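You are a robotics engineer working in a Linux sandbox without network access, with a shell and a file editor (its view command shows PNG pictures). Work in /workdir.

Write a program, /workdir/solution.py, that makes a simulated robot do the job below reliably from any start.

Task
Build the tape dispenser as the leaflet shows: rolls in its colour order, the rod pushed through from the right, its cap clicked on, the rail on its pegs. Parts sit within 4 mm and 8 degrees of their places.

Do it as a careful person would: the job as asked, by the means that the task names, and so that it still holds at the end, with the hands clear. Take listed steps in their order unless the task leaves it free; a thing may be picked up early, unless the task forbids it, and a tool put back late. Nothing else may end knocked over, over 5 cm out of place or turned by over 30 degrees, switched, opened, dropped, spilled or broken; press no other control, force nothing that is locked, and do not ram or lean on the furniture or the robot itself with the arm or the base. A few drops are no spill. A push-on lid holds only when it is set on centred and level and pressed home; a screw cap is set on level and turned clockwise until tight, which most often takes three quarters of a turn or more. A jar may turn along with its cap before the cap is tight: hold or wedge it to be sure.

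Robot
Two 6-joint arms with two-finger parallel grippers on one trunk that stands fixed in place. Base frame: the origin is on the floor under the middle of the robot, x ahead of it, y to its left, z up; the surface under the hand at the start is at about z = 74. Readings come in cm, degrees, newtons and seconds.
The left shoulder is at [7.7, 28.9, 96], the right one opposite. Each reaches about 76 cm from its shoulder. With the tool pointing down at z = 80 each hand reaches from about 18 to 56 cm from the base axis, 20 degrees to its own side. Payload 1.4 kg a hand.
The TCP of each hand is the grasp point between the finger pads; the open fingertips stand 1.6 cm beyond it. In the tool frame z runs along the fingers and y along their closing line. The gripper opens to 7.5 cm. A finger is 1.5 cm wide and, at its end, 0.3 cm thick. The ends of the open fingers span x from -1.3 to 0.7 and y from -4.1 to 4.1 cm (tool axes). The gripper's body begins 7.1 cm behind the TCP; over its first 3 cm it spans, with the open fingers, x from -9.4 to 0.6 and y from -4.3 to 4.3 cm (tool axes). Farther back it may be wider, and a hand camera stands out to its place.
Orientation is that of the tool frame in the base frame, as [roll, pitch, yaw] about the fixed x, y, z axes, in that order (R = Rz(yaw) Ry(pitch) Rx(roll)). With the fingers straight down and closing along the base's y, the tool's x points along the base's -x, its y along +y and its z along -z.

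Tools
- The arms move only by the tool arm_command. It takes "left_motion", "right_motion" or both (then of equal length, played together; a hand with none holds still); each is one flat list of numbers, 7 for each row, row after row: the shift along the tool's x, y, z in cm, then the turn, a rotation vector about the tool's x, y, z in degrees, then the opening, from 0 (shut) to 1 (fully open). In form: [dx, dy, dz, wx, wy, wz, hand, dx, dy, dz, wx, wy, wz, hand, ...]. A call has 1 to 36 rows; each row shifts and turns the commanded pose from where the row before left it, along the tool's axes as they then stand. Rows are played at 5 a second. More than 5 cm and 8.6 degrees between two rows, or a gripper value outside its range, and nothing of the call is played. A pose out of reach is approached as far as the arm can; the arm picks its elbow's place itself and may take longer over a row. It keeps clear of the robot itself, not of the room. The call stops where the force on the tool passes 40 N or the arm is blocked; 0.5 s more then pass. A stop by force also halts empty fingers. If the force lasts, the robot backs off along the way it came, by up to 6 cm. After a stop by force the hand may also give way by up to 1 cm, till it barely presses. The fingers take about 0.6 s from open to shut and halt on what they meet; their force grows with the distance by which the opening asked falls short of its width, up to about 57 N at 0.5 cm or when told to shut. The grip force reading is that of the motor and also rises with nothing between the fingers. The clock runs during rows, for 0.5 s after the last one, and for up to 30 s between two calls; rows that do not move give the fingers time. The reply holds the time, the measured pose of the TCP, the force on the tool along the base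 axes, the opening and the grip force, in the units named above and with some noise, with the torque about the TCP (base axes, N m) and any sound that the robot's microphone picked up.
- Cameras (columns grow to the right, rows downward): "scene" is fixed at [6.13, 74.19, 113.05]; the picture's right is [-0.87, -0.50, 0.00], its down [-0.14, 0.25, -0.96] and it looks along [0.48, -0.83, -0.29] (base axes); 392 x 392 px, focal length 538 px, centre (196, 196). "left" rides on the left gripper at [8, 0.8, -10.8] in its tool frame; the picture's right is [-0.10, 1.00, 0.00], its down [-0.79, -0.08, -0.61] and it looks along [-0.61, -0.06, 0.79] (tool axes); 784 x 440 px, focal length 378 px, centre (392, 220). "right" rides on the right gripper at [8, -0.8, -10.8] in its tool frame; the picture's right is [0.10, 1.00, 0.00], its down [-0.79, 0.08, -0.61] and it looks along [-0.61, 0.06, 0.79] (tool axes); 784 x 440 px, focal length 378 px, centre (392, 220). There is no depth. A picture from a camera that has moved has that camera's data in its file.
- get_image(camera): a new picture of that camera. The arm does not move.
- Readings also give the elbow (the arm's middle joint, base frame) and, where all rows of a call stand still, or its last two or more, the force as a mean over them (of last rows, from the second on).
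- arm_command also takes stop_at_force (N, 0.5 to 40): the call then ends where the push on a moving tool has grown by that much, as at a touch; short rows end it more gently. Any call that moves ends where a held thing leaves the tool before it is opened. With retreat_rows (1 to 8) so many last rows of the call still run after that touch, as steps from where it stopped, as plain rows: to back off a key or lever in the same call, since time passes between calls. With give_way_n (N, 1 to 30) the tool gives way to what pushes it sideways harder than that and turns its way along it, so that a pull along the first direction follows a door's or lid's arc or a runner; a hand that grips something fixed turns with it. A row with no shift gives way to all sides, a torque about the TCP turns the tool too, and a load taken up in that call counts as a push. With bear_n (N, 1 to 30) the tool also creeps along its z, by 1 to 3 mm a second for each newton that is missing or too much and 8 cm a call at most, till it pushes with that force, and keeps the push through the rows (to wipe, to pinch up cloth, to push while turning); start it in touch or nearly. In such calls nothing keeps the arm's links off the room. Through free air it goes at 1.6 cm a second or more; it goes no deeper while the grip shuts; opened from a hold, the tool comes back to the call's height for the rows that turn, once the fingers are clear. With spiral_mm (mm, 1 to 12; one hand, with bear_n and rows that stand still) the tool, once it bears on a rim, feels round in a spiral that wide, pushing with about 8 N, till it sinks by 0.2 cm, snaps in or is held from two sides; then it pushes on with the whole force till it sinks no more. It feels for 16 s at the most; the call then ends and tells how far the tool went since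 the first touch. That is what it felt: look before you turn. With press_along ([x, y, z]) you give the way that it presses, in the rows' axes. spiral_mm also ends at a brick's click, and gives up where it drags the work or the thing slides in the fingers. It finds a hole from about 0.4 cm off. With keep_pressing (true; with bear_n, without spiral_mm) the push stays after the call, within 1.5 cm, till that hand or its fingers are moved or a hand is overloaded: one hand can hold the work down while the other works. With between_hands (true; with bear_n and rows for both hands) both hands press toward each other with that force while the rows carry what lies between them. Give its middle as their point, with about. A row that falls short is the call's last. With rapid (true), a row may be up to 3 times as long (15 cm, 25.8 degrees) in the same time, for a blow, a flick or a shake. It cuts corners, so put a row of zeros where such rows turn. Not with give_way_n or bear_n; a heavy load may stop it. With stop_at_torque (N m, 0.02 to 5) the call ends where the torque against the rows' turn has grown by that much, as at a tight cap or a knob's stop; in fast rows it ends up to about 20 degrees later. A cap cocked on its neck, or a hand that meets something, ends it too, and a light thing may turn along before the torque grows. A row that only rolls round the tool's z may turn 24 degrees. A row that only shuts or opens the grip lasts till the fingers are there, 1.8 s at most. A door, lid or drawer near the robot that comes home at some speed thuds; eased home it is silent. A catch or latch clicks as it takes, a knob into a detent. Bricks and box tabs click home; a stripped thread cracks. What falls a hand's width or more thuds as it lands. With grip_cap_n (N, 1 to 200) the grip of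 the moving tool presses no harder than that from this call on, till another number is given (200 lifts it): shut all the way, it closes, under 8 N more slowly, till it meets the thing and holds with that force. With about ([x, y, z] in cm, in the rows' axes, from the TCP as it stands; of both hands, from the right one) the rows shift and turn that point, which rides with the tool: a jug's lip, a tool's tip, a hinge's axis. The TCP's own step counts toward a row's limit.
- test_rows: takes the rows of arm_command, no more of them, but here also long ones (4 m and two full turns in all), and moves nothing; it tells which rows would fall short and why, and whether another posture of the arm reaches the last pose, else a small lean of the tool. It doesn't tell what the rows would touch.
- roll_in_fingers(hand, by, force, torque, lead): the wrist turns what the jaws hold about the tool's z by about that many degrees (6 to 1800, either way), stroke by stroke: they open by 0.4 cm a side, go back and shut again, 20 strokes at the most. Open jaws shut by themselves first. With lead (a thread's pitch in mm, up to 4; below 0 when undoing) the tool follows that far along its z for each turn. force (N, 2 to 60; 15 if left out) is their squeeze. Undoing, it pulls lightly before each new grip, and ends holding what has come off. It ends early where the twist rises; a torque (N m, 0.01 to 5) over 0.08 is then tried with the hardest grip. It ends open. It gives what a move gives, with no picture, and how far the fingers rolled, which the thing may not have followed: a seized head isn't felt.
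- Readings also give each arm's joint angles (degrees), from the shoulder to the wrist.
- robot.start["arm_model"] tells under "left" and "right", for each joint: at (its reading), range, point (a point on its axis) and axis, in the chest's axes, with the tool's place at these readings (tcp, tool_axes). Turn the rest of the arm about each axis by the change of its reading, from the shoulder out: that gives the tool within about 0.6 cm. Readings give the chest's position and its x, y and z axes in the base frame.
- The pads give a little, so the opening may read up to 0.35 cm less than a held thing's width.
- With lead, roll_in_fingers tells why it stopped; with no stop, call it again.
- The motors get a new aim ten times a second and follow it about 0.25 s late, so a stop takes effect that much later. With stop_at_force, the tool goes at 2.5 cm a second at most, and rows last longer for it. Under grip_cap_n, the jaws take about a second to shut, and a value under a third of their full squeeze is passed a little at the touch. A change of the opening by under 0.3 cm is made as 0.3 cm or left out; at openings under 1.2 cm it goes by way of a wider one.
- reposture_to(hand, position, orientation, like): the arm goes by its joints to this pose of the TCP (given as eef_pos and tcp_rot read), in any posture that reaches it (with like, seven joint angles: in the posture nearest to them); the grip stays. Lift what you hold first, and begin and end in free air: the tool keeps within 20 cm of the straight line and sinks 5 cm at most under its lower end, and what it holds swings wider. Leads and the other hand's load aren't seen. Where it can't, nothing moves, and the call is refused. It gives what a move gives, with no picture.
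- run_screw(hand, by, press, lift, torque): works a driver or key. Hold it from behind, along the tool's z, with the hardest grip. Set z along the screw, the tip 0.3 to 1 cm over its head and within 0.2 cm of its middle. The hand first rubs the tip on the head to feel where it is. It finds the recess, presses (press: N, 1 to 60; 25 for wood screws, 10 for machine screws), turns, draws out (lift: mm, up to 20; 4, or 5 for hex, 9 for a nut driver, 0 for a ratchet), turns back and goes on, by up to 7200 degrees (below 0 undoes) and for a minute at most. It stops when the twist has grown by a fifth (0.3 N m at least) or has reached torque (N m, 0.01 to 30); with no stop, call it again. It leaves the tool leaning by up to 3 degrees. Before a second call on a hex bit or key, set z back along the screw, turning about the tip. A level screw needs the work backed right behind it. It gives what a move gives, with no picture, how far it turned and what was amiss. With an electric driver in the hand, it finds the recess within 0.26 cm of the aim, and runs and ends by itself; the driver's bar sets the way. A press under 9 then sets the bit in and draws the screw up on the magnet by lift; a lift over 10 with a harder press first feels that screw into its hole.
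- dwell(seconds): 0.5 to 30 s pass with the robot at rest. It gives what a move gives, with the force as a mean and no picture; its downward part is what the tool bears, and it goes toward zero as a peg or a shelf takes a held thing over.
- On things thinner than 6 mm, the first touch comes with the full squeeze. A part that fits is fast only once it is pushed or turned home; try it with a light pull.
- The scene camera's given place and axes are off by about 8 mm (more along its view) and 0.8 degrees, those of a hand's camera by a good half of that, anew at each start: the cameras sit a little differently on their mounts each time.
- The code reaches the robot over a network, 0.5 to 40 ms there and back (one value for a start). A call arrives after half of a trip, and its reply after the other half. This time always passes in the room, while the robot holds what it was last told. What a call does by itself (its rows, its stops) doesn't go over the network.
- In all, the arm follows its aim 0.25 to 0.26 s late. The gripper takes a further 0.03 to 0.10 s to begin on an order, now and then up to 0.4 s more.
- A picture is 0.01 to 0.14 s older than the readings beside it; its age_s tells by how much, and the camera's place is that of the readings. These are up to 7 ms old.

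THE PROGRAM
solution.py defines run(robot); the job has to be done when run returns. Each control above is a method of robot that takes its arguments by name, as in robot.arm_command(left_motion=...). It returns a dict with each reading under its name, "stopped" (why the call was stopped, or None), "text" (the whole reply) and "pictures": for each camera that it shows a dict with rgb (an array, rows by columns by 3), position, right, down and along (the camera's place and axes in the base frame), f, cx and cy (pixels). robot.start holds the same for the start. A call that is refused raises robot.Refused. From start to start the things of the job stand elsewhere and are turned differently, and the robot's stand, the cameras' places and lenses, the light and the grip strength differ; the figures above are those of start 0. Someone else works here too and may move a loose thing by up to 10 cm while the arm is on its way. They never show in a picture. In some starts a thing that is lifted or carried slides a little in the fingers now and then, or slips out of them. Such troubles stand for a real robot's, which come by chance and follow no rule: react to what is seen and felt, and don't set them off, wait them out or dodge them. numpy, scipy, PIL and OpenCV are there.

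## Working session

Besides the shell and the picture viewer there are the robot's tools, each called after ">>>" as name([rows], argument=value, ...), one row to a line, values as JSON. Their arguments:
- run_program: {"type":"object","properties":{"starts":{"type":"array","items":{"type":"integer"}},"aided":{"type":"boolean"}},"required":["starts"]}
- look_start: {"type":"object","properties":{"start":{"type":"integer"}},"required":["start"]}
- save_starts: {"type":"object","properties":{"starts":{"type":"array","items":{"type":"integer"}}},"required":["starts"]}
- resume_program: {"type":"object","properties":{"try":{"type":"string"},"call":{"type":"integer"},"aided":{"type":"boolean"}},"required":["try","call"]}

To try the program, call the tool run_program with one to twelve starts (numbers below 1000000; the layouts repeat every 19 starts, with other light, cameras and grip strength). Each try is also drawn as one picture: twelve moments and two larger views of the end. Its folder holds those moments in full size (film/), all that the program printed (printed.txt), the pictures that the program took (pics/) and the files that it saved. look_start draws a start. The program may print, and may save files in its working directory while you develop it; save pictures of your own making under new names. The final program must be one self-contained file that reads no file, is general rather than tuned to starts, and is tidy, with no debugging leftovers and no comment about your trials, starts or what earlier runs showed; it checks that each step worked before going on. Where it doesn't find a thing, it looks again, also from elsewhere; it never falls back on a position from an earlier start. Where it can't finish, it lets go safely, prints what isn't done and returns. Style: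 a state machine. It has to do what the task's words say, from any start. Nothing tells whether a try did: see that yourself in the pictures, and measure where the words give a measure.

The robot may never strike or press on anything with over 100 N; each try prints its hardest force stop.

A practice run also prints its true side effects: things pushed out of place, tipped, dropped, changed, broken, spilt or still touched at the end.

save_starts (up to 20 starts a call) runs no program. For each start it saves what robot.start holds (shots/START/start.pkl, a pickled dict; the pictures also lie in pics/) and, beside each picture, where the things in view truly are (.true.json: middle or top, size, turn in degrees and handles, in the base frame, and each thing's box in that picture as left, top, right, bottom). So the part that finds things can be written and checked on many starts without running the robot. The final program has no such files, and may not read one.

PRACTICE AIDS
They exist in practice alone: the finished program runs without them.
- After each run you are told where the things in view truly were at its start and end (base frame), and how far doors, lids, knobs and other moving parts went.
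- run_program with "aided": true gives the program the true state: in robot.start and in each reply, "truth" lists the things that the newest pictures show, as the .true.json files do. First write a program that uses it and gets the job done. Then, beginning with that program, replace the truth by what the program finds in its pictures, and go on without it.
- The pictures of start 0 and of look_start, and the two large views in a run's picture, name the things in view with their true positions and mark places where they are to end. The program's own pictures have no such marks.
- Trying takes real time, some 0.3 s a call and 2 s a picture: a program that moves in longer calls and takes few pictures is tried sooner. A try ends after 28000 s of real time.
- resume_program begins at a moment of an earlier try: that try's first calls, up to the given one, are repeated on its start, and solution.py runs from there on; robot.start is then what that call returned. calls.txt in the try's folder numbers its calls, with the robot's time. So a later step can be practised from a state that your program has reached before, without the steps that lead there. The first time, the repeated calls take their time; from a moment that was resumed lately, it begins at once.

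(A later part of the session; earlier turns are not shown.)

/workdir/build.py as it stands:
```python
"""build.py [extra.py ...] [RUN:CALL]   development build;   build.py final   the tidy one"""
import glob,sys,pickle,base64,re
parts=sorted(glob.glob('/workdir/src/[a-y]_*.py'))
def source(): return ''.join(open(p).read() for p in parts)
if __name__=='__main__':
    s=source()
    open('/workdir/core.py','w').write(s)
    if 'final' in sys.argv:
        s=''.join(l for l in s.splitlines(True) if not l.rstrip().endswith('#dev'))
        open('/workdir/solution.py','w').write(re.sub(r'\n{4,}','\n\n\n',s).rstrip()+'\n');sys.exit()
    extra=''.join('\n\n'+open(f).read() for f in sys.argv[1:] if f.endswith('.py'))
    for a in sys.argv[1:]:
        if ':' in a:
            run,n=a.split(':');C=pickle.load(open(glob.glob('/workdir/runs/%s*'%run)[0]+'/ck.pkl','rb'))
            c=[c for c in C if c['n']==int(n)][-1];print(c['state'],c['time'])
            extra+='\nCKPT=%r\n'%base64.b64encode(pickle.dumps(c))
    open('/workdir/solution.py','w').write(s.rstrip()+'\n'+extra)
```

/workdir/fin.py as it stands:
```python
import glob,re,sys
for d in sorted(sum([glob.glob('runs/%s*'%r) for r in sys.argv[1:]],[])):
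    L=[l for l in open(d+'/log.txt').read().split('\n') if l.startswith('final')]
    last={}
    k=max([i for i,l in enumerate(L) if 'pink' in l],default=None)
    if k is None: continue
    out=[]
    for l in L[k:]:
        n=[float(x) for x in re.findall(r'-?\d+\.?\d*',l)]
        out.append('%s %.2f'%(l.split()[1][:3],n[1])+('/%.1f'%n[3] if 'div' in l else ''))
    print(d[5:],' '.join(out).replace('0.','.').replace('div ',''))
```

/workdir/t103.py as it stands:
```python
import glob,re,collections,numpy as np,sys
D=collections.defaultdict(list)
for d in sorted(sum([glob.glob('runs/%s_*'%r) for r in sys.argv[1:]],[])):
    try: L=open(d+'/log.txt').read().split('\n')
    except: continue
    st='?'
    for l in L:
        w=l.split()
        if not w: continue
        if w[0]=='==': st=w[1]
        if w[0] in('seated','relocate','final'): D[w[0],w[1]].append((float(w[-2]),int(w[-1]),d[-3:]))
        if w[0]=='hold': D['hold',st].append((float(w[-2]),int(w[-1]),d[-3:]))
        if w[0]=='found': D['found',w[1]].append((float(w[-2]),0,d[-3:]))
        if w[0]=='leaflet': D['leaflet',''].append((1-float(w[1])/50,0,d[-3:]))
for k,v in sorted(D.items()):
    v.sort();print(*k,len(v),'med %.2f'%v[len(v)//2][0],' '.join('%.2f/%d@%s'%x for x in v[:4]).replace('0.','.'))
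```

>>> run_program(starts=[160,161,162,163,164,165,166,167,168,169,170,171])

```text
start 160: the program ran to its end; ended at 1081 s after 602 calls; force stops 0; side effects: none; picture: runs/097_start160/film.png
truly, at the start (base frame, cm): dispenser base middle [34.9, 4.6, 76.8], turned 97.0 degrees; divider middle [39.3, 38.8, 78.5], turned -88.0 degrees; divider middle [39.4, 34.8, 78.5], turned -88.0 degrees; divider middle [39.5, 30.8, 78.5], turned -88.0 degrees; divider middle [39.6, 26.8, 78.5], turned -88.0 degrees; divider middle [39.7, 22.8, 78.5], turned -88.0 degrees; divider middle [39.8, 18.8, 78.5], turned -88.0 degrees; washi tape middle [27.5, -27.2, 77.2], turned -177.0 degrees; washi tape middle [27.8, -38.4, 77.2], turned -177.0 degrees; washi tape middle [27.2, -16.0, 77.2], turned -177.0 degrees; washi tape middle [27.7, -32.8, 77.2], turned -177.0 degrees; washi tape middle [27.4, -21.6, 77.2], turned -177.0 degrees; dispenser rod middle [45.5, -26.2, 76.2], turned -90.0 degrees; front rail middle [21.7, 11.1, 76.3], turned 61.0 degrees; end cap middle [26.7, 22.5, 76.2], turned -88.0 degrees; blue project board middle [32.3, 0.1, 75.1], turned -88.0 degrees
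truly, at the end (base frame, cm): dispenser base middle [33.6, 2.4, 76.8], turned -93.0 degrees; divider middle [35.3, 10.7, 80.0], turned 87.0 degrees; divider middle [35.2, 7.4, 80.0], turned 87.0 degrees; divider middle [34.9, 4.1, 80.0], turned -93.0 degrees; divider middle [34.8, 0.6, 80.0], turned -93.0 degrees; divider middle [34.6, -2.7, 80.0], turned -93.0 degrees; divider middle [34.3, -6.2, 80.0], turned -93.0 degrees; washi tape middle [35.2, 9.1, 79.8], turned -3.0 degrees; washi tape middle [35.0, 5.8, 79.8], turned -3.0 degrees; washi tape middle [34.8, 2.6, 79.8], turned -3.0 degrees; washi tape middle [34.7, -0.9, 79.8], turned -3.0 degrees; washi tape middle [34.5, -4.3, 79.8], turned 177.0 degrees; dispenser rod middle [34.9, 1.8, 79.8], turned -4.0 degrees; front rail middle [30.0, 2.6, 79.0], turned 87.0 degrees; end cap middle [35.5, 12.1, 79.8], turned -4.0 degrees; folded teal t-shirt middle [49.6, -63.2, 77.1], turned -89.0 degrees
place_base: the base is not where it was
The dispenser is built.

start 161: the program ran to its end; ended at 974 s after 581 calls; force stops 0; side effects: none; picture: runs/097_start161/film.png
truly, at the start (base frame, cm): dispenser base middle [44.4, 1.4, 76.8], turned -131.0 degrees; divider middle [45.8, 38.9, 78.5], turned -89.0 degrees; divider middle [45.8, 34.9, 78.5], turned -89.0 degrees; divider middle [45.8, 30.9, 78.5], turned -89.0 degrees; divider middle [45.9, 26.9, 78.5], turned -89.0 degrees; divider middle [45.9, 22.9, 78.5], turned -89.0 degrees; divider middle [46.0, 18.9, 78.5], turned -89.0 degrees; washi tape middle [32.9, -27.0, 77.2], turned -180.0 degrees; washi tape middle [33.1, -38.2, 77.2], turned -180.0 degrees; washi tape middle [32.8, -15.8, 77.2], turned -180.0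 degrees; washi tape middle [33.0, -32.6, 77.2], turned -180.0 degrees; washi tape middle [32.9, -21.4, 77.2], turned -180.0 degrees; dispenser rod middle [50.9, -26.3, 76.2], turned -93.0 degrees; front rail middle [27.4, 3.7, 76.3], turned 122.0 degrees; end cap middle [32.9, 22.7, 76.2], turned -89.0 degrees; blue project board middle [38.2, 0.3, 75.1], turned -89.0 degrees
truly, at the end (base frame, cm): dispenser base middle [32.5, 2.2, 76.8], turned -94.0 degrees; divider middle [34.3, 10.6, 80.0], turned 86.0 degrees; divider middle [34.1, 7.2, 80.0], turned 86.0 degrees; divider middle [33.9, 3.9, 80.0], turned 86.0 degrees; divider middle [33.7, 0.5, 80.0], turned -94.0 degrees; divider middle [33.4, -2.9, 80.0], turned -94.0 degrees; divider middle [33.2, -6.3, 80.0], turned -94.0 degrees; washi tape middle [34.2, 8.7, 79.8], turned -4.0 degrees; washi tape middle [34.0, 5.4, 79.8], turned -4.0 degrees; washi tape middle [33.8, 2.4, 79.8], turned 176.0 degrees; washi tape middle [33.5, -1.1, 79.8], turned 176.0 degrees; washi tape middle [33.3, -4.4, 79.8], turned -4.0 degrees; dispenser rod middle [33.8, 1.8, 79.8], turned -4.0 degrees; front rail middle [28.9, 2.5, 79.0], turned 86.0 degrees; end cap middle [34.5, 12.0, 79.8], turned -4.0 degrees; folded teal t-shirt middle [54.6, -58.2, 77.1], turned -89.0 degrees
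The dispenser is built.

start 162: the program ran to its end; ended at 1028 s after 608 calls; force stops 0; side effects: none; picture: runs/097_start162/film.png
truly, at the start (base frame, cm): dispenser base middle [47.5, 2.9, 76.8], turned 99.0 degrees; divider middle [44.1, 39.9, 78.5], turned -90.0 degrees; divider middle [44.1, 35.9, 78.5], turned -90.0 degrees; divider middle [44.1, 31.9, 78.5], turned -90.0 degrees; divider middle [44.1, 27.9, 78.5], turned -90.0 degrees; divider middle [44.1, 23.9, 78.5], turned -90.0 degrees; divider middle [44.1, 19.9, 78.5], turned -90.0 degrees; washi tape middle [30.7, -25.9, 77.2], turned 179.0 degrees; washi tape middle [30.7, -37.1, 77.2], turned 179.0 degrees; washi tape middle [30.7, -14.7, 77.2], turned 179.0 degrees; washi tape middle [30.7, -31.5, 77.2], turned 179.0 degrees; washi tape middle [30.7, -20.3, 77.2], turned 179.0 degrees; dispenser rod middle [48.7, -25.3, 76.2], turned -98.0 degrees; front rail middle [29.7, -7.5, 76.3], turned -11.0 degrees; end cap middle [31.1, 23.8, 76.2], turned -90.0 degrees; blue project board middle [36.1, 1.3, 75.1], turned -90.0 degrees
truly, at the end (base frame, cm): dispenser base middle [32.0, 2.3, 76.8], turned -94.0 degrees; divider middle [33.9, 10.6, 80.0], turned 86.0 degrees; divider middle [33.6, 7.3, 80.0], turned 86.0 degrees; divider middle [33.4, 3.9, 80.0], turned -94.0 degrees; divider middle [33.1, 0.5, 80.0], turned -95.0 degrees; divider middle [32.9, -2.9, 80.0], turned -94.0 degrees; divider middle [32.6, -6.3, 80.0], turned -95.0 degrees; washi tape middle [33.8, 9.0, 79.8], turned -4.0 degrees; washi tape middle [33.5, 5.7, 79.8], turned 176.0 degrees; washi tape middle [33.2, 2.4, 79.8], turned -4.0 degrees; washi tape middle [33.0, -1.0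, 79.8], turned 176.0 degrees; washi tape middle [32.7, -4.4, 79.8], turned 176.0 degrees; dispenser rod middle [33.3, 1.7, 79.8], turned -4.0 degrees; front rail middle [28.4, 2.6, 79.0], turned -95.0 degrees; end cap middle [34.1, 11.9, 79.8], turned -4.0 degrees; folded teal t-shirt middle [54.5, -58.2, 77.1], turned -89.0 degrees
The dispenser is built.

start 163: the program ran to its end; ended at 888 s after 508 calls; force stops 0; side effects: none; picture: runs/097_start163/film.png
truly, at the start (base frame, cm): dispenser base middle [38.6, 6.0, 76.8], turned -90.0 degrees; divider middle [41.3, 43.0, 78.5], turned -90.0 degrees; divider middle [41.3, 39.0, 78.5], turned -90.0 degrees; divider middle [41.3, 35.0, 78.5], turned -90.0 degrees; divider middle [41.3, 31.0, 78.5], turned -90.0 degrees; divider middle [41.3, 27.0, 78.5], turned -90.0 degrees; divider middle [41.3, 23.0, 78.5], turned -90.0 degrees; washi tape middle [27.8, -22.7, 77.2], turned -180.0 degrees; washi tape middle [27.7, -33.9, 77.2], turned -180.0 degrees; washi tape middle [27.8, -11.5, 77.2], turned -180.0 degrees; washi tape middle [27.8, -28.3, 77.2], turned -180.0 degrees; washi tape middle [27.8, -17.1, 77.2], turned -180.0 degrees; dispenser rod middle [45.8, -22.2, 76.2], turned -91.0 degrees; front rail middle [23.0, 17.5, 76.3], turned -81.0 degrees; end cap middle [28.3, 27.0, 76.2], turned -90.0 degrees; blue project board middle [33.3, 4.5, 75.1], turned -90.0 degrees
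truly, at the end (base frame, cm): dispenser base middle [33.0, 3.7, 76.8], turned -94.0 degrees; divider middle [34.8, 12.0, 80.0], turned 86.0 degrees; divider middle [34.6, 8.7, 80.0], turned 86.0 degrees; divider middle [34.3, 5.3, 80.0], turned 86.0 degrees; divider middle [34.1, 1.9, 80.0], turned -94.0 degrees; divider middle [33.8, -1.5, 80.0], turned -94.0 degrees; divider middle [33.5, -4.9, 80.0], turned -94.0 degrees; washi tape middle [34.7, 10.5, 79.8], turned -4.0 degrees; washi tape middle [34.4, 7.1, 79.8], turned -4.0 degrees; washi tape middle [34.1, 3.8, 79.8], turned -4.0 degrees; washi tape middle [33.9, 0.4, 79.8], turned 176.0 degrees; washi tape middle [33.6, -3.0, 79.8], turned 176.0 degrees; dispenser rod middle [34.3, 3.3, 79.8], turned -4.0 degrees; front rail middle [29.4, 4.0, 79.0], turned -95.0 degrees; end cap middle [35.0, 13.5, 79.8], turned -4.0 degrees; folded teal t-shirt middle [49.6, -53.2, 77.1], turned -89.0 degrees
The dispenser is built.

start 164: the program ran to its end; ended at 913 s after 528 calls; force stops 0; side effects: none; picture: runs/097_start164/film.png
truly, at the start (base frame, cm): dispenser base middle [37.3, 4.7, 76.8], turned -23.0 degrees; divider middle [40.2, 38.1, 78.5], turned -90.0 degrees; divider middle [40.2, 34.1, 78.5], turned -90.0 degrees; divider middle [40.2, 30.1, 78.5], turned -90.0 degrees; divider middle [40.3, 26.1, 78.5], turned -90.0 degrees; divider middle [40.3, 22.1, 78.5], turned -90.0 degrees; divider middle [40.3, 18.1, 78.5], turned -90.0 degrees; washi tape middle [27.0, -27.7, 77.2], turned -178.0 degrees; washi tape middle [27.1, -38.9, 77.2], turned -178.0 degrees; washi tape middle [27.0, -16.5, 77.2], turned -178.0 degrees; washi tape middle [27.1, -33.3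, 77.2], turned -178.0 degrees; washi tape middle [27.0, -22.1, 77.2], turned -178.0 degrees; dispenser rod middle [45.0, -27.1, 76.2], turned -93.0 degrees; front rail middle [21.4, -5.8, 76.3], turned -97.0 degrees; end cap middle [27.3, 22.0, 76.2], turned -90.0 degrees; blue project board middle [32.4, -0.5, 75.1], turned -90.0 degrees
truly, at the end (base frame, cm): dispenser base middle [32.6, 1.9, 76.8], turned -94.0 degrees; divider middle [34.4, 10.3, 80.0], turned 86.0 degrees; divider middle [34.1, 6.9, 80.0], turned -94.0 degrees; divider middle [33.9, 3.5, 80.0], turned -94.0 degrees; divider middle [33.6, 0.1, 80.0], turned -94.0 degrees; divider middle [33.3, -3.3, 80.0], turned -94.0 degrees; divider middle [33.1, -6.7, 80.0], turned -94.0 degrees; washi tape middle [34.3, 8.4, 79.8], turned -4.0 degrees; washi tape middle [34.0, 5.2, 79.8], turned 176.0 degrees; washi tape middle [33.7, 2.0, 79.8], turned -4.0 degrees; washi tape middle [33.5, -1.4, 79.8], turned 176.0 degrees; washi tape middle [33.2, -4.8, 79.8], turned -4.0 degrees; dispenser rod middle [33.8, 1.4, 79.8], turned -4.0 degrees; front rail middle [28.9, 2.1, 79.0], turned -94.0 degrees; end cap middle [34.6, 11.6, 79.8], turned -4.0 degrees; folded teal t-shirt middle [49.5, -63.2, 77.1], turned -89.0 degrees
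The dispenser is built.

start 165: the program ran to its end; ended at 1063 s after 601 calls; force stops 0; side effects: none; picture: runs/097_start165/film.png
truly, at the start (base frame, cm): dispenser base middle [34.2, 10.3, 76.8], turned 125.0 degrees; divider middle [38.6, 48.8, 78.5], turned -90.0 degrees; divider middle [38.6, 44.8, 78.5], turned -90.0 degrees; divider middle [38.6, 40.8, 78.5], turned -90.0 degrees; divider middle [38.6, 36.8, 78.5], turned -90.0 degrees; divider middle [38.6, 32.8, 78.5], turned -90.0 degrees; divider middle [38.6, 28.8, 78.5], turned -90.0 degrees; washi tape middle [25.1, -16.9, 77.2], turned 179.0 degrees; washi tape middle [25.1, -28.1, 77.2], turned 179.0 degrees; washi tape middle [25.1, -5.7, 77.2], turned 179.0 degrees; washi tape middle [25.1, -22.5, 77.2], turned 179.0 degrees; washi tape middle [25.1, -11.3, 77.2], turned 179.0 degrees; dispenser rod middle [43.1, -16.4, 76.2], turned -92.0 degrees; front rail middle [22.1, 11.8, 76.3], turned -90.0 degrees; end cap middle [25.6, 32.8, 76.2], turned -90.0 degrees; blue project board middle [30.6, 10.3, 75.1], turned -90.0 degrees
truly, at the end (base frame, cm): dispenser base middle [35.4, 2.8, 76.8], turned -94.0 degrees; divider middle [37.3, 11.1, 80.0], turned 85.0 degrees; divider middle [37.0, 7.8, 80.0], turned 86.0 degrees; divider middle [36.8, 4.4, 80.0], turned 86.0 degrees; divider middle [36.5, 1.0, 80.0], turned 86.0 degrees; divider middle [36.3, -2.4, 80.0], turned -94.0 degrees; divider middle [36.0, -5.8, 80.0], turned -94.0 degrees; washi tape middle [37.1, 9.3, 79.8], turned -4.0 degrees; washi tape middle [36.9, 6.2, 79.8], turned -4.0 degrees; washi tape middle [36.7, 2.9, 79.8], turned -4.0 degrees; washi tape middle [36.4, -0.5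, 79.8], turned -4.0 degrees; washi tape middle [36.1, -3.9, 79.8], turned -4.0 degrees; dispenser rod middle [36.8, 2.2, 79.8], turned -4.0 degrees; front rail middle [31.8, 3.1, 79.0], turned -95.0 degrees; end cap middle [37.5, 12.5, 79.8], turned 176.0 degrees; folded teal t-shirt middle [49.5, -48.2, 77.1], turned -89.0 degrees
The dispenser is built.

start 166: the program ran to its end; ended at 948 s after 559 calls; force stops 0; side effects: none; picture: runs/097_start166/film.png
truly, at the start (base frame, cm): dispenser base middle [43.4, -3.4, 76.8], turned 103.0 degrees; divider middle [40.6, 30.1, 78.5], turned -90.0 degrees; divider middle [40.6, 26.1, 78.5], turned -90.0 degrees; divider middle [40.6, 22.1, 78.5], turned -90.0 degrees; divider middle [40.6, 18.1, 78.5], turned -90.0 degrees; divider middle [40.6, 14.1, 78.5], turned -90.0 degrees; divider middle [40.6, 10.1, 78.5], turned -90.0 degrees; washi tape middle [27.1, -35.6, 77.2], turned -178.0 degrees; washi tape middle [27.1, -46.8, 77.2], turned -178.0 degrees; washi tape middle [27.1, -24.4, 77.2], turned -178.0 degrees; washi tape middle [27.1, -41.2, 77.2], turned -178.0 degrees; washi tape middle [27.1, -30.0, 77.2], turned -178.0 degrees; dispenser rod middle [45.1, -35.1, 76.2], turned -98.0 degrees; front rail middle [24.5, -2.9, 76.3], turned 66.0 degrees; end cap middle [27.6, 14.1, 76.2], turned -90.0 degrees; blue project board middle [32.6, -8.4, 75.1], turned -90.0 degrees
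truly, at the end (base frame, cm): dispenser base middle [29.3, 0.6, 76.8], turned -95.0 degrees; divider middle [31.2, 9.0, 80.0], turned -94.0 degrees; divider middle [31.0, 5.6, 80.0], turned -95.0 degrees; divider middle [30.7, 2.2, 80.0], turned -95.0 degrees; divider middle [30.4, -1.2, 80.0], turned -94.0 degrees; divider middle [30.2, -4.6, 80.0], turned -94.0 degrees; divider middle [29.8, -8.0, 80.0], turned -95.0 degrees; washi tape middle [31.0, 7.1, 79.8], turned -5.0 degrees; washi tape middle [30.8, 3.9, 79.8], turned -5.0 degrees; washi tape middle [30.6, 0.7, 79.8], turned -5.0 degrees; washi tape middle [30.2, -2.7, 79.8], turned -5.0 degrees; washi tape middle [30.0, -6.1, 79.8], turned 175.0 degrees; dispenser rod middle [30.6, 0.2, 79.8], turned -5.0 degrees; front rail middle [25.7, 0.8, 79.0], turned 85.0 degrees; end cap middle [31.5, 10.4, 79.8], turned -5.0 degrees; blue project board middle [32.6, -8.3, 75.1], turned -90.0 degrees
The dispenser is built.

start 167: the program ran to its end; ended at 1079 s after 618 calls; force stops 0; side effects: none; picture: runs/097_start167/film.png
truly, at the start (base frame, cm): dispenser base middle [37.6, 13.8, 76.8], turned 99.0 degrees; divider middle [40.2, 51.6, 78.5], turned -90.0 degrees; divider middle [40.2, 47.6, 78.5], turned -90.0 degrees; divider middle [40.2, 43.6, 78.5], turned -90.0 degrees; divider middle [40.2, 39.6, 78.5], turned -90.0 degrees; divider middle [40.2, 35.6, 78.5], turned -90.0 degrees; divider middle [40.2, 31.6, 78.5], turned -90.0 degrees; washi tape middle [26.8, -14.1, 77.2], turned 179.0 degrees; washi tape middle [26.8, -25.3, 77.2], turned 179.0 degrees; washi tape middle [26.8, -2.9, 77.2], turned 179.0 degrees; washi tape middle [26.8, -19.7, 77.2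], turned 179.0 degrees; washi tape middle [26.8, -8.5, 77.2], turned 179.0 degrees; dispenser rod middle [44.8, -13.6, 76.2], turned -93.0 degrees; front rail middle [21.2, 14.3, 76.3], turned -64.0 degrees; end cap middle [27.2, 35.6, 76.2], turned -90.0 degrees; blue project board middle [32.2, 13.1, 75.1], turned -90.0 degrees
truly, at the end (base frame, cm): dispenser base middle [37.6, 3.2, 76.8], turned -94.0 degrees; divider middle [39.4, 11.6, 80.0], turned 86.0 degrees; divider middle [39.2, 8.2, 80.0], turned 86.0 degrees; divider middle [38.9, 4.9, 80.0], turned 86.0 degrees; divider middle [38.7, 1.5, 80.0], turned 86.0 degrees; divider middle [38.5, -1.9, 80.0], turned 86.0 degrees; divider middle [38.2, -5.3, 80.0], turned -94.0 degrees; washi tape middle [39.2, 9.8, 79.8], turned -4.0 degrees; washi tape middle [39.0, 6.7, 79.8], turned -4.0 degrees; washi tape middle [38.8, 3.4, 79.8], turned -4.0 degrees; washi tape middle [38.5, -0.1, 79.8], turned -4.0 degrees; washi tape middle [38.3, -3.4, 79.8], turned -4.0 degrees; dispenser rod middle [38.9, 2.9, 79.8], turned -4.0 degrees; front rail middle [34.0, 3.4, 79.0], turned -94.0 degrees; end cap middle [39.6, 13.1, 79.8], turned 176.0 degrees; folded teal t-shirt middle [49.5, -48.2, 77.1], turned -89.0 degrees
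The dispenser is built.

start 168: the program ran to its end; ended at 1117 s after 643 calls; force stops 0; side effects: none; picture: runs/097_start168/film.png
truly, at the start (base frame, cm): dispenser base middle [39.3, 12.4, 76.8], turned -75.0 degrees; divider middle [39.0, 48.8, 78.5], turned -89.0 degrees; divider middle [39.1, 44.8, 78.5], turned -89.0 degrees; divider middle [39.2, 40.8, 78.5], turned -89.0 degrees; divider middle [39.3, 36.8, 78.5], turned -89.0 degrees; divider middle [39.4, 32.8, 78.5], turned -89.0 degrees; divider middle [39.5, 28.8, 78.5], turned -89.0 degrees; washi tape middle [27.1, -17.2, 77.2], turned -179.0 degrees; washi tape middle [27.4, -28.4, 77.2], turned -179.0 degrees; washi tape middle [26.8, -6.0, 77.2], turned -179.0 degrees; washi tape middle [27.2, -22.8, 77.2], turned -179.0 degrees; washi tape middle [26.9, -11.6, 77.2], turned -179.0 degrees; dispenser rod middle [45.1, -16.2, 76.2], turned -94.0 degrees; front rail middle [26.3, 6.3, 76.3], turned 97.0 degrees; end cap middle [26.4, 32.5, 76.2], turned -89.0 degrees; blue project board middle [31.9, 10.1, 75.1], turned -89.0 degrees
truly, at the end (base frame, cm): dispenser base middle [36.8, 3.5, 76.8], turned -93.0 degrees; divider middle [38.5, 11.8, 80.0], turned 87.0 degrees; divider middle [38.3, 8.5, 80.0], turned 87.0 degrees; divider middle [38.2, 5.1, 80.0], turned 87.0 degrees; divider middle [38.0, 1.7, 80.0], turned 87.0 degrees; divider middle [37.8, -1.7, 80.0], turned -93.0 degrees; divider middle [37.6, -5.1, 80.0], turned -93.0 degrees; washi tape middle [38.4, 10.0, 79.8], turned -3.0 degrees; washi tape middle [38.2, 6.9, 79.8], turned -3.0 degrees; washi tape middle [38.1, 3.6, 79.8], turned -3.0 degrees; washi tape middle [37.9,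 0.2, 79.8], turned 177.0 degrees; washi tape middle [37.7, -3.4, 79.8], turned 177.0 degrees; dispenser rod middle [38.2, 3.0, 79.8], turned -3.0 degrees; front rail middle [33.2, 3.6, 79.0], turned 87.0 degrees; end cap middle [38.7, 13.2, 79.8], turned 177.0 degrees; folded teal t-shirt middle [49.5, -48.2, 77.1], turned -89.0 degrees
The dispenser is built.

start 169: the program ran to its end; ended at 1049 s after 615 calls; force stops 0; side effects: none; picture: runs/097_start169/film.png
truly, at the start (base frame, cm): dispenser base middle [43.2, -5.8, 76.8], turned 71.0 degrees; divider middle [45.6, 29.0, 78.5], turned -89.0 degrees; divider middle [45.7, 25.0, 78.5], turned -89.0 degrees; divider middle [45.7, 21.0, 78.5], turned -89.0 degrees; divider middle [45.8, 17.0, 78.5], turned -89.0 degrees; divider middle [45.8, 13.0, 78.5], turned -89.0 degrees; divider middle [45.9, 9.0, 78.5], turned -89.0 degrees; washi tape middle [32.9, -36.8, 77.2], turned -179.0 degrees; washi tape middle [33.0, -48.0, 77.2], turned -179.0 degrees; washi tape middle [32.8, -25.6, 77.2], turned -179.0 degrees; washi tape middle [33.0, -42.4, 77.2], turned -179.0 degrees; washi tape middle [32.8, -31.2, 77.2], turned -179.0 degrees; dispenser rod middle [50.9, -36.1, 76.2], turned -93.0 degrees; front rail middle [31.7, -11.7, 76.3], turned -93.0 degrees; end cap middle [32.8, 12.9, 76.2], turned -89.0 degrees; blue project board middle [38.1, -9.6, 75.1], turned -89.0 degrees
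truly, at the end (base frame, cm): dispenser base middle [31.9, 0.6, 76.8], turned -94.0 degrees; divider middle [33.8, 9.0, 80.0], turned -94.0 degrees; divider middle [33.6, 5.6, 80.0], turned -94.0 degrees; divider middle [33.3, 2.2, 80.0], turned -94.0 degrees; divider middle [33.1, -1.1, 80.0], turned -94.0 degrees; divider middle [32.8, -4.6, 80.0], turned -94.0 degrees; divider middle [32.6, -8.0, 80.0], turned -94.0 degrees; washi tape middle [33.6, 7.4, 79.8], turned 176.0 degrees; washi tape middle [33.4, 3.9, 79.8], turned -4.0 degrees; washi tape middle [33.2, 0.7, 79.8], turned -4.0 degrees; washi tape middle [32.9, -2.7, 79.8], turned 176.0 degrees; washi tape middle [32.7, -6.1, 79.8], turned -4.0 degrees; dispenser rod middle [33.3, 0.1, 79.8], turned 176.0 degrees; front rail middle [28.3, 0.9, 79.0], turned -94.0 degrees; end cap middle [34.0, 10.3, 79.8], turned -4.0 degrees; blue project board middle [38.1, -9.4, 75.1], turned -89.0 degrees
place_base: the base is not in the fingers
The dispenser is built.

start 170: the program ran to its end; ended at 974 s after 593 calls; force stops 0; side effects: none; picture: runs/097_start170/film.png
truly, at the start (base frame, cm): dispenser base middle [43.8, -12.8, 76.8], turned -91.0 degrees; divider middle [41.0, 29.1, 78.5], turned -91.0 degrees; divider middle [41.0, 25.1, 78.5], turned -91.0 degrees; divider middle [41.0, 21.1, 78.5], turned -91.0 degrees; divider middle [40.9, 17.1, 78.5], turned -91.0 degrees; divider middle [40.9, 13.1, 78.5], turned -91.0 degrees; divider middle [40.8, 9.1, 78.5], turned -91.0 degrees; washi tape middle [26.9, -36.5, 77.2], turned 175.0 degrees; washi tape middle [26.8, -47.7, 77.2], turned 175.0 degrees; washi tape middle [27.0, -25.3, 77.2], turned 175.0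 degrees; washi tape middle [26.9, -42.1, 77.2], turned 175.0 degrees; washi tape middle [27.0, -30.9, 77.2], turned 175.0 degrees; dispenser rod middle [44.9, -36.2, 76.2], turned -98.0 degrees; front rail middle [21.9, -6.3, 76.3], turned 102.0 degrees; end cap middle [27.9, 13.2, 76.2], turned -91.0 degrees; blue project board middle [32.7, -9.3, 75.1], turned -91.0 degrees
truly, at the end (base frame, cm): dispenser base middle [29.5, -0.3, 76.8], turned -95.0 degrees; divider middle [31.5, 7.9, 80.0], turned -95.0 degrees; divider middle [31.2, 4.6, 80.0], turned -95.0 degrees; divider middle [30.9, 1.3, 80.0], turned -95.0 degrees; divider middle [30.6, -2.1, 80.0], turned -95.0 degrees; divider middle [30.2, -5.5, 80.0], turned -95.0 degrees; divider middle [29.9, -8.9, 80.0], turned -95.0 degrees; washi tape middle [31.3, 6.1, 79.8], turned -5.0 degrees; washi tape middle [31.0, 2.9, 79.8], turned -5.0 degrees; washi tape middle [30.7, -0.3, 79.8], turned -5.0 degrees; washi tape middle [30.4, -3.6, 79.8], turned -5.0 degrees; washi tape middle [30.1, -7.0, 79.8], turned -5.0 degrees; dispenser rod middle [30.8, -0.9, 79.8], turned -5.0 degrees; front rail middle [25.9, 0.0, 79.0], turned 84.0 degrees; end cap middle [31.7, 9.3, 79.8], turned -5.0 degrees; blue project board middle [32.7, -9.2, 75.1], turned -91.0 degrees
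The dispenser is built.

start 171: the program ran to its end; ended at 903 s after 532 calls; force stops 0; side effects: none; picture: runs/097_start171/film.png
truly, at the start (base frame, cm): dispenser base middle [50.5, 1.6, 76.8], turned -95.0 degrees; divider middle [48.8, 33.8, 78.5], turned -89.0 degrees; divider middle [48.9, 29.8, 78.5], turned -89.0 degrees; divider middle [48.9, 25.8, 78.5], turned -89.0 degrees; divider middle [48.9, 21.8, 78.5], turned -89.0 degrees; divider middle [49.0, 17.8, 78.5], turned -89.0 degrees; divider middle [49.0, 13.8, 78.5], turned -89.0 degrees; washi tape middle [36.0, -32.0, 77.2], turned -176.0 degrees; washi tape middle [36.1, -43.2, 77.2], turned -176.0 degrees; washi tape middle [35.9, -20.8, 77.2], turned -176.0 degrees; washi tape middle [36.1, -37.6, 77.2], turned -176.0 degrees; washi tape middle [35.9, -26.4, 77.2], turned -176.0 degrees; dispenser rod middle [54.0, -31.4, 76.2], turned -96.0 degrees; front rail middle [37.8, 2.1, 76.3], turned 106.0 degrees; end cap middle [36.0, 17.6, 76.2], turned -89.0 degrees; blue project board middle [41.2, -4.8, 75.1], turned -89.0 degrees
truly, at the end (base frame, cm): dispenser base middle [32.0, 2.0, 76.8], turned -94.0 degrees; divider middle [33.8, 10.4, 80.0], turned 86.0 degrees; divider middle [33.6, 7.1, 80.0], turned -94.0 degrees; divider middle [33.3, 3.6, 80.0], turned -94.0 degrees; divider middle [33.1, 0.3, 80.0], turned -94.0 degrees; divider middle [32.9, -3.1, 80.0], turned -94.0 degrees; divider middle [32.6, -6.5, 80.0], turned -94.0 degrees; washi tape middle [33.6, 8.8, 79.8], turned 176.0 degrees; washi tape middle [33.4, 5.5, 79.8], turned -4.0 degrees; washi tape middle [33.2, 2.1, 79.8], turned 176.0 degrees; washi tape middle [32.9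, -1.2, 79.8], turned -4.0 degrees; washi tape middle [32.7, -4.7, 79.8], turned -4.0 degrees; dispenser rod middle [33.3, 1.5, 79.8], turned -4.0 degrees; front rail middle [28.4, 2.2, 79.0], turned -94.0 degrees; end cap middle [34.0, 11.8, 79.8], turned -4.0 degrees; blue project board middle [41.2, -4.6, 75.1], turned -89.0 degrees
The dispenser is built.
```

```bash
cd /workdir && python3 fin.py 097; python3 t103.py 097 | awk '{ if ($6+0<0.7 && $6!="") print }' | cut -c1-130; grep -h "^rosy" runs/097*/log.txt | tr '\n' ';'; echo; grep -B6 -A2 TROUBLE runs/097_start169/log.txt | cut -c1-160; grep -B4 TROUBLE runs/097_start160/log.txt | cut -c1-160
```

```text
097_start160 pin .00 yel .03 gre .18 blu .21 pur .21 rod -.10 cap -.22 .02/-.2 -.13/1.9 -.05/.4 .01/-.0 .06/-1.0 -.01/.2 rai -.02
097_start161 pin -.25 yel -.12 gre .22 blu .22 pur .23 rod -.00 cap -.09 .01/-.1 .02/-.1 -.01/.1 -.04/.5 .03/-.3 .01/.0 rai .06
097_start162 pin .04 yel .25 gre .18 blu .22 pur .19 rod -.03 cap -.14 .01/-.0 .03/-.3 .01/-.0 -.03/.3 -.00/.1 -.00/-.1 rai .04
097_start163 pin .05 yel .21 gre .21 blu .21 pur .23 rod .07 cap -.06 -.04/.3 .02/-.2 -.01/-.0 -.01/.2 .02/-.1 .01/-.1 rai .02
097_start164 pin -.18 yel -.03 gre .22 blu .18 pur .19 rod -.01 cap -.10 -.01/.1 -.02/.0 -.00/.1 .01/.1 -.02/.3 .01/.1 rai -.03
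097_start165 pin -.20 yel .09 gre .20 blu .17 pur .23 rod -.05 cap -.18 .01/.0 -.00/.1 .01/-.3 -.06/.6 .03/-.4 -.03/.2 rai -.01
097_start166 pin -.17 yel -.01 gre .22 blu .19 pur .21 rod .05 cap -.01 .01/-.0 -.04/.7 -.01/.3 .02/-.1 .01/-.1 .02/-.2 rai -.03
097_start167 pin -.12 yel .20 gre .24 blu .18 pur .19 rod .12 cap .04 .03/-.2 -.03/-.0 .00/.0 -.02/.2 .03/.0 .03/-.4 rai -.05
097_start168 pin -.18 yel .08 gre .19 blu .20 pur .08 rod -.03 cap -.18 -.01/.0 .00/.1 .01/-.1 -.06/.3 -.01/.1 -.00/.1 rai -.01
097_start169 pin .05 yel -.03 gre .18 blu .20 pur .21 rod -.02 cap -.16 -.05/.6 .02/-.1 .01/.1 -.01/.1 .00/-.1 -.00/.1 rai -.02
097_start170 pin -.20 yel -.04 gre .13 blu .23 pur .22 rod -.05 cap -.18 -.11/1.6 .00/.1 -.05/.3 .02/-.1 .01/-.2 .01/-.1 rai -.03
097_start171 pin .07 yel .27 gre .18 blu .23 pur .15 rod .01 cap -.12 .03/-.3 .02/-.2 -.02/-.1 .02/-.1 .01/-.2 .01/.1 rai -.04
found blue 12 med 0.79 .68/0@167 .72/0@170 .73/0@164 .75/0@162
found divider 72 med 0.75 .65/0@169 .65/0@170 .65/0@170 .66/0@161
found yellow 12 med 0.80 .68/0@162 .77/0@163 .78/0@164 .79/0@166
hold aim_rod 28 med 0.92 .68/298@162 .68/298@162 .71/300@162 .80/307@166
hold set_cap 29 med 0.88 .67/57@167 .73/56@167 .73/62@168 .74/58@160
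relocate base 31 med 1.00 .17/1856@160 .31/171@160 .84/201@171 .93/204@171
relocate divider 84 med 0.97 .63/145@167 .66/145@163 .67/144@161 .74/145@164
rosy 0.4421524 0.1681583;rosy 0.526887 0.2175413;rosy 0.52006465 0.22379634;rosy 0.45440555 0.1481219;rosy 0.53014225 0.16844632;rosy 0.15262958 0.54244524;rosy 0.16756472 0.49843183;rosy 0.55933744 0.17117535;rosy 0.2215306 0.47227842;rosy 0.22780716 0.5743568;rosy 0.1836513 0.5063898;rosy 0.24701077 0.56954;
left_tcp_rot: [-177.0, -2.4, -108.9]
left_wrist_force: [6.8, -5.6, 0.5]
left_ft_torque: [0.03, 0.07, -0.05]
left_gripper_width: 0.0
left_grip_force: 40.
lifted 0.00 [-0.16  0.12 -0.29  0.15  0.26  0.28] [0.0, -0.5, 1.9]
TROUBLE place_base the base is not in the fingers
== recover call 55 t 145.00
== survey call 57 t 148.50
site [1.11 2.05 0.  ] 0.04 3207.36
convey base left 0.03 0.00 4.94 [0.11 2.08 0.  ] -114.88 2.20
look 13 left True [ 0.02  0.08 -0.03] 107.90
relocate base [1.6  0.13 0.   0.   0.   1.02] 0.31 171
TROUBLE place_base the base is not where it was
```

```bash
cd /workdir && python3 build.py final && python3 lint.py; diff final_096.py solution.py; awk 'length>120' solution.py | wc -l; cp solution.py final_098.py; md5sum solution.py
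```

```text
unused local candidates score
undefined set() 2354 lines
416,417c416,418
<     "pink": lambda s: np.maximum(s.hued(56, 93, 0.17), 0.45 * s.hued(40, 62, 0.55)),   # over wood, pink is like red
<     "purple": lambda s: s.hued(95, 136, 0.24),
---
>     "rosy": lambda s: np.max([s.hued(56, 96, 0.17), s.hued(88, 136, 0.24),
>                               0.45 * s.hued(40, 62, 0.55)], axis=0),                   # over wood, pink is like red
>     "violet": lambda s: s.hued(56, 136, 0.24) * ramp(s.hue, 56, 136),
419,420c420,421
<     "green": lambda s: s.hued(234, 292, 0.22),
<     "yellow": lambda s: s.hued(298, 338, 0.2),
---
>     "green": lambda s: np.maximum(s.hued(234, 292, 0.22), 0.45 * s.hued(280, 306, 0.22)),
>     "yellow": lambda s: np.maximum(s.hued(298, 338, 0.2), 0.45 * s.hued(330, 345, 0.4)),   # in shade, like wood
863c864,865
< ROLL_COLOURS = ("pink", "yellow", "green", "blue", "purple")
---
> ROSY = roll_shape("rosy")   # in warm light purple looks pink, so these two rolls are sought alike and then compared
> ROLLS = {"pink": ROSY, **{colour: roll_shape(colour) for colour in ("yellow", "green", "blue")}, "purple": ROSY}
1315c1317
<                          for order in itertools.permutations(ROLL_COLOURS)]
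---
>                          for order in itertools.permutations(ROLLS)]
1343c1345
<         self.racks, self.leaflet = [], (BEHIND, shift())
---
>         self.racks, self.leaflet, self.mixed = [], (BEHIND, shift()), False
1346,1347c1348,1349
<         self.rolls = [Part(colour + " roll", roll_shape(colour), ROLL_RESTS, rolled, rack=(2.4, 2.8, 1.3), laid=1)
<                       for colour in ROLL_COLOURS]
---
>         self.rolls = [Part(colour + " roll", shape, ROLL_RESTS, rolled, rack=(2.4, 2.8, 1.3), laid=1)
>                       for colour, shape in ROLLS.items()]
1484c1486,1487
<         fresh = []
---
>         fresh, rosy = [], [roll for roll in self.rolls if roll.shape is ROSY]
>         self.mixed |= all(roll.pose is None and roll.seat is None for roll in rosy)
1491a1495,1496
>         if self.mixed and all(roll.pose is not None for roll in rosy):
>             self.tell_apart(*rosy, views)
1493a1499,1510
> 
>     def tell_apart(self, pink, purple, views):
>         """Of the two rosy rolls, the bluer is the purple one."""
>         def blueness(roll):
>             points = apply(roll.pose, drum(1.9, -0.5, 0.5))
>             violet, rosy = (sum(view.likeness(colour, view.project(points)).sum() for view in views)
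>                             for colour in ("violet", "rosy"))
>             return violet / (rosy + 1)
> 
>         if blueness(pink) > blueness(purple):
>             pink.pose, pink.spread, purple.pose, purple.spread = purple.pose, purple.spread, pink.pose, pink.spread
>         self.mixed = False
0
07d4c07de00d0462b68294ed21d09025  solution.py
```

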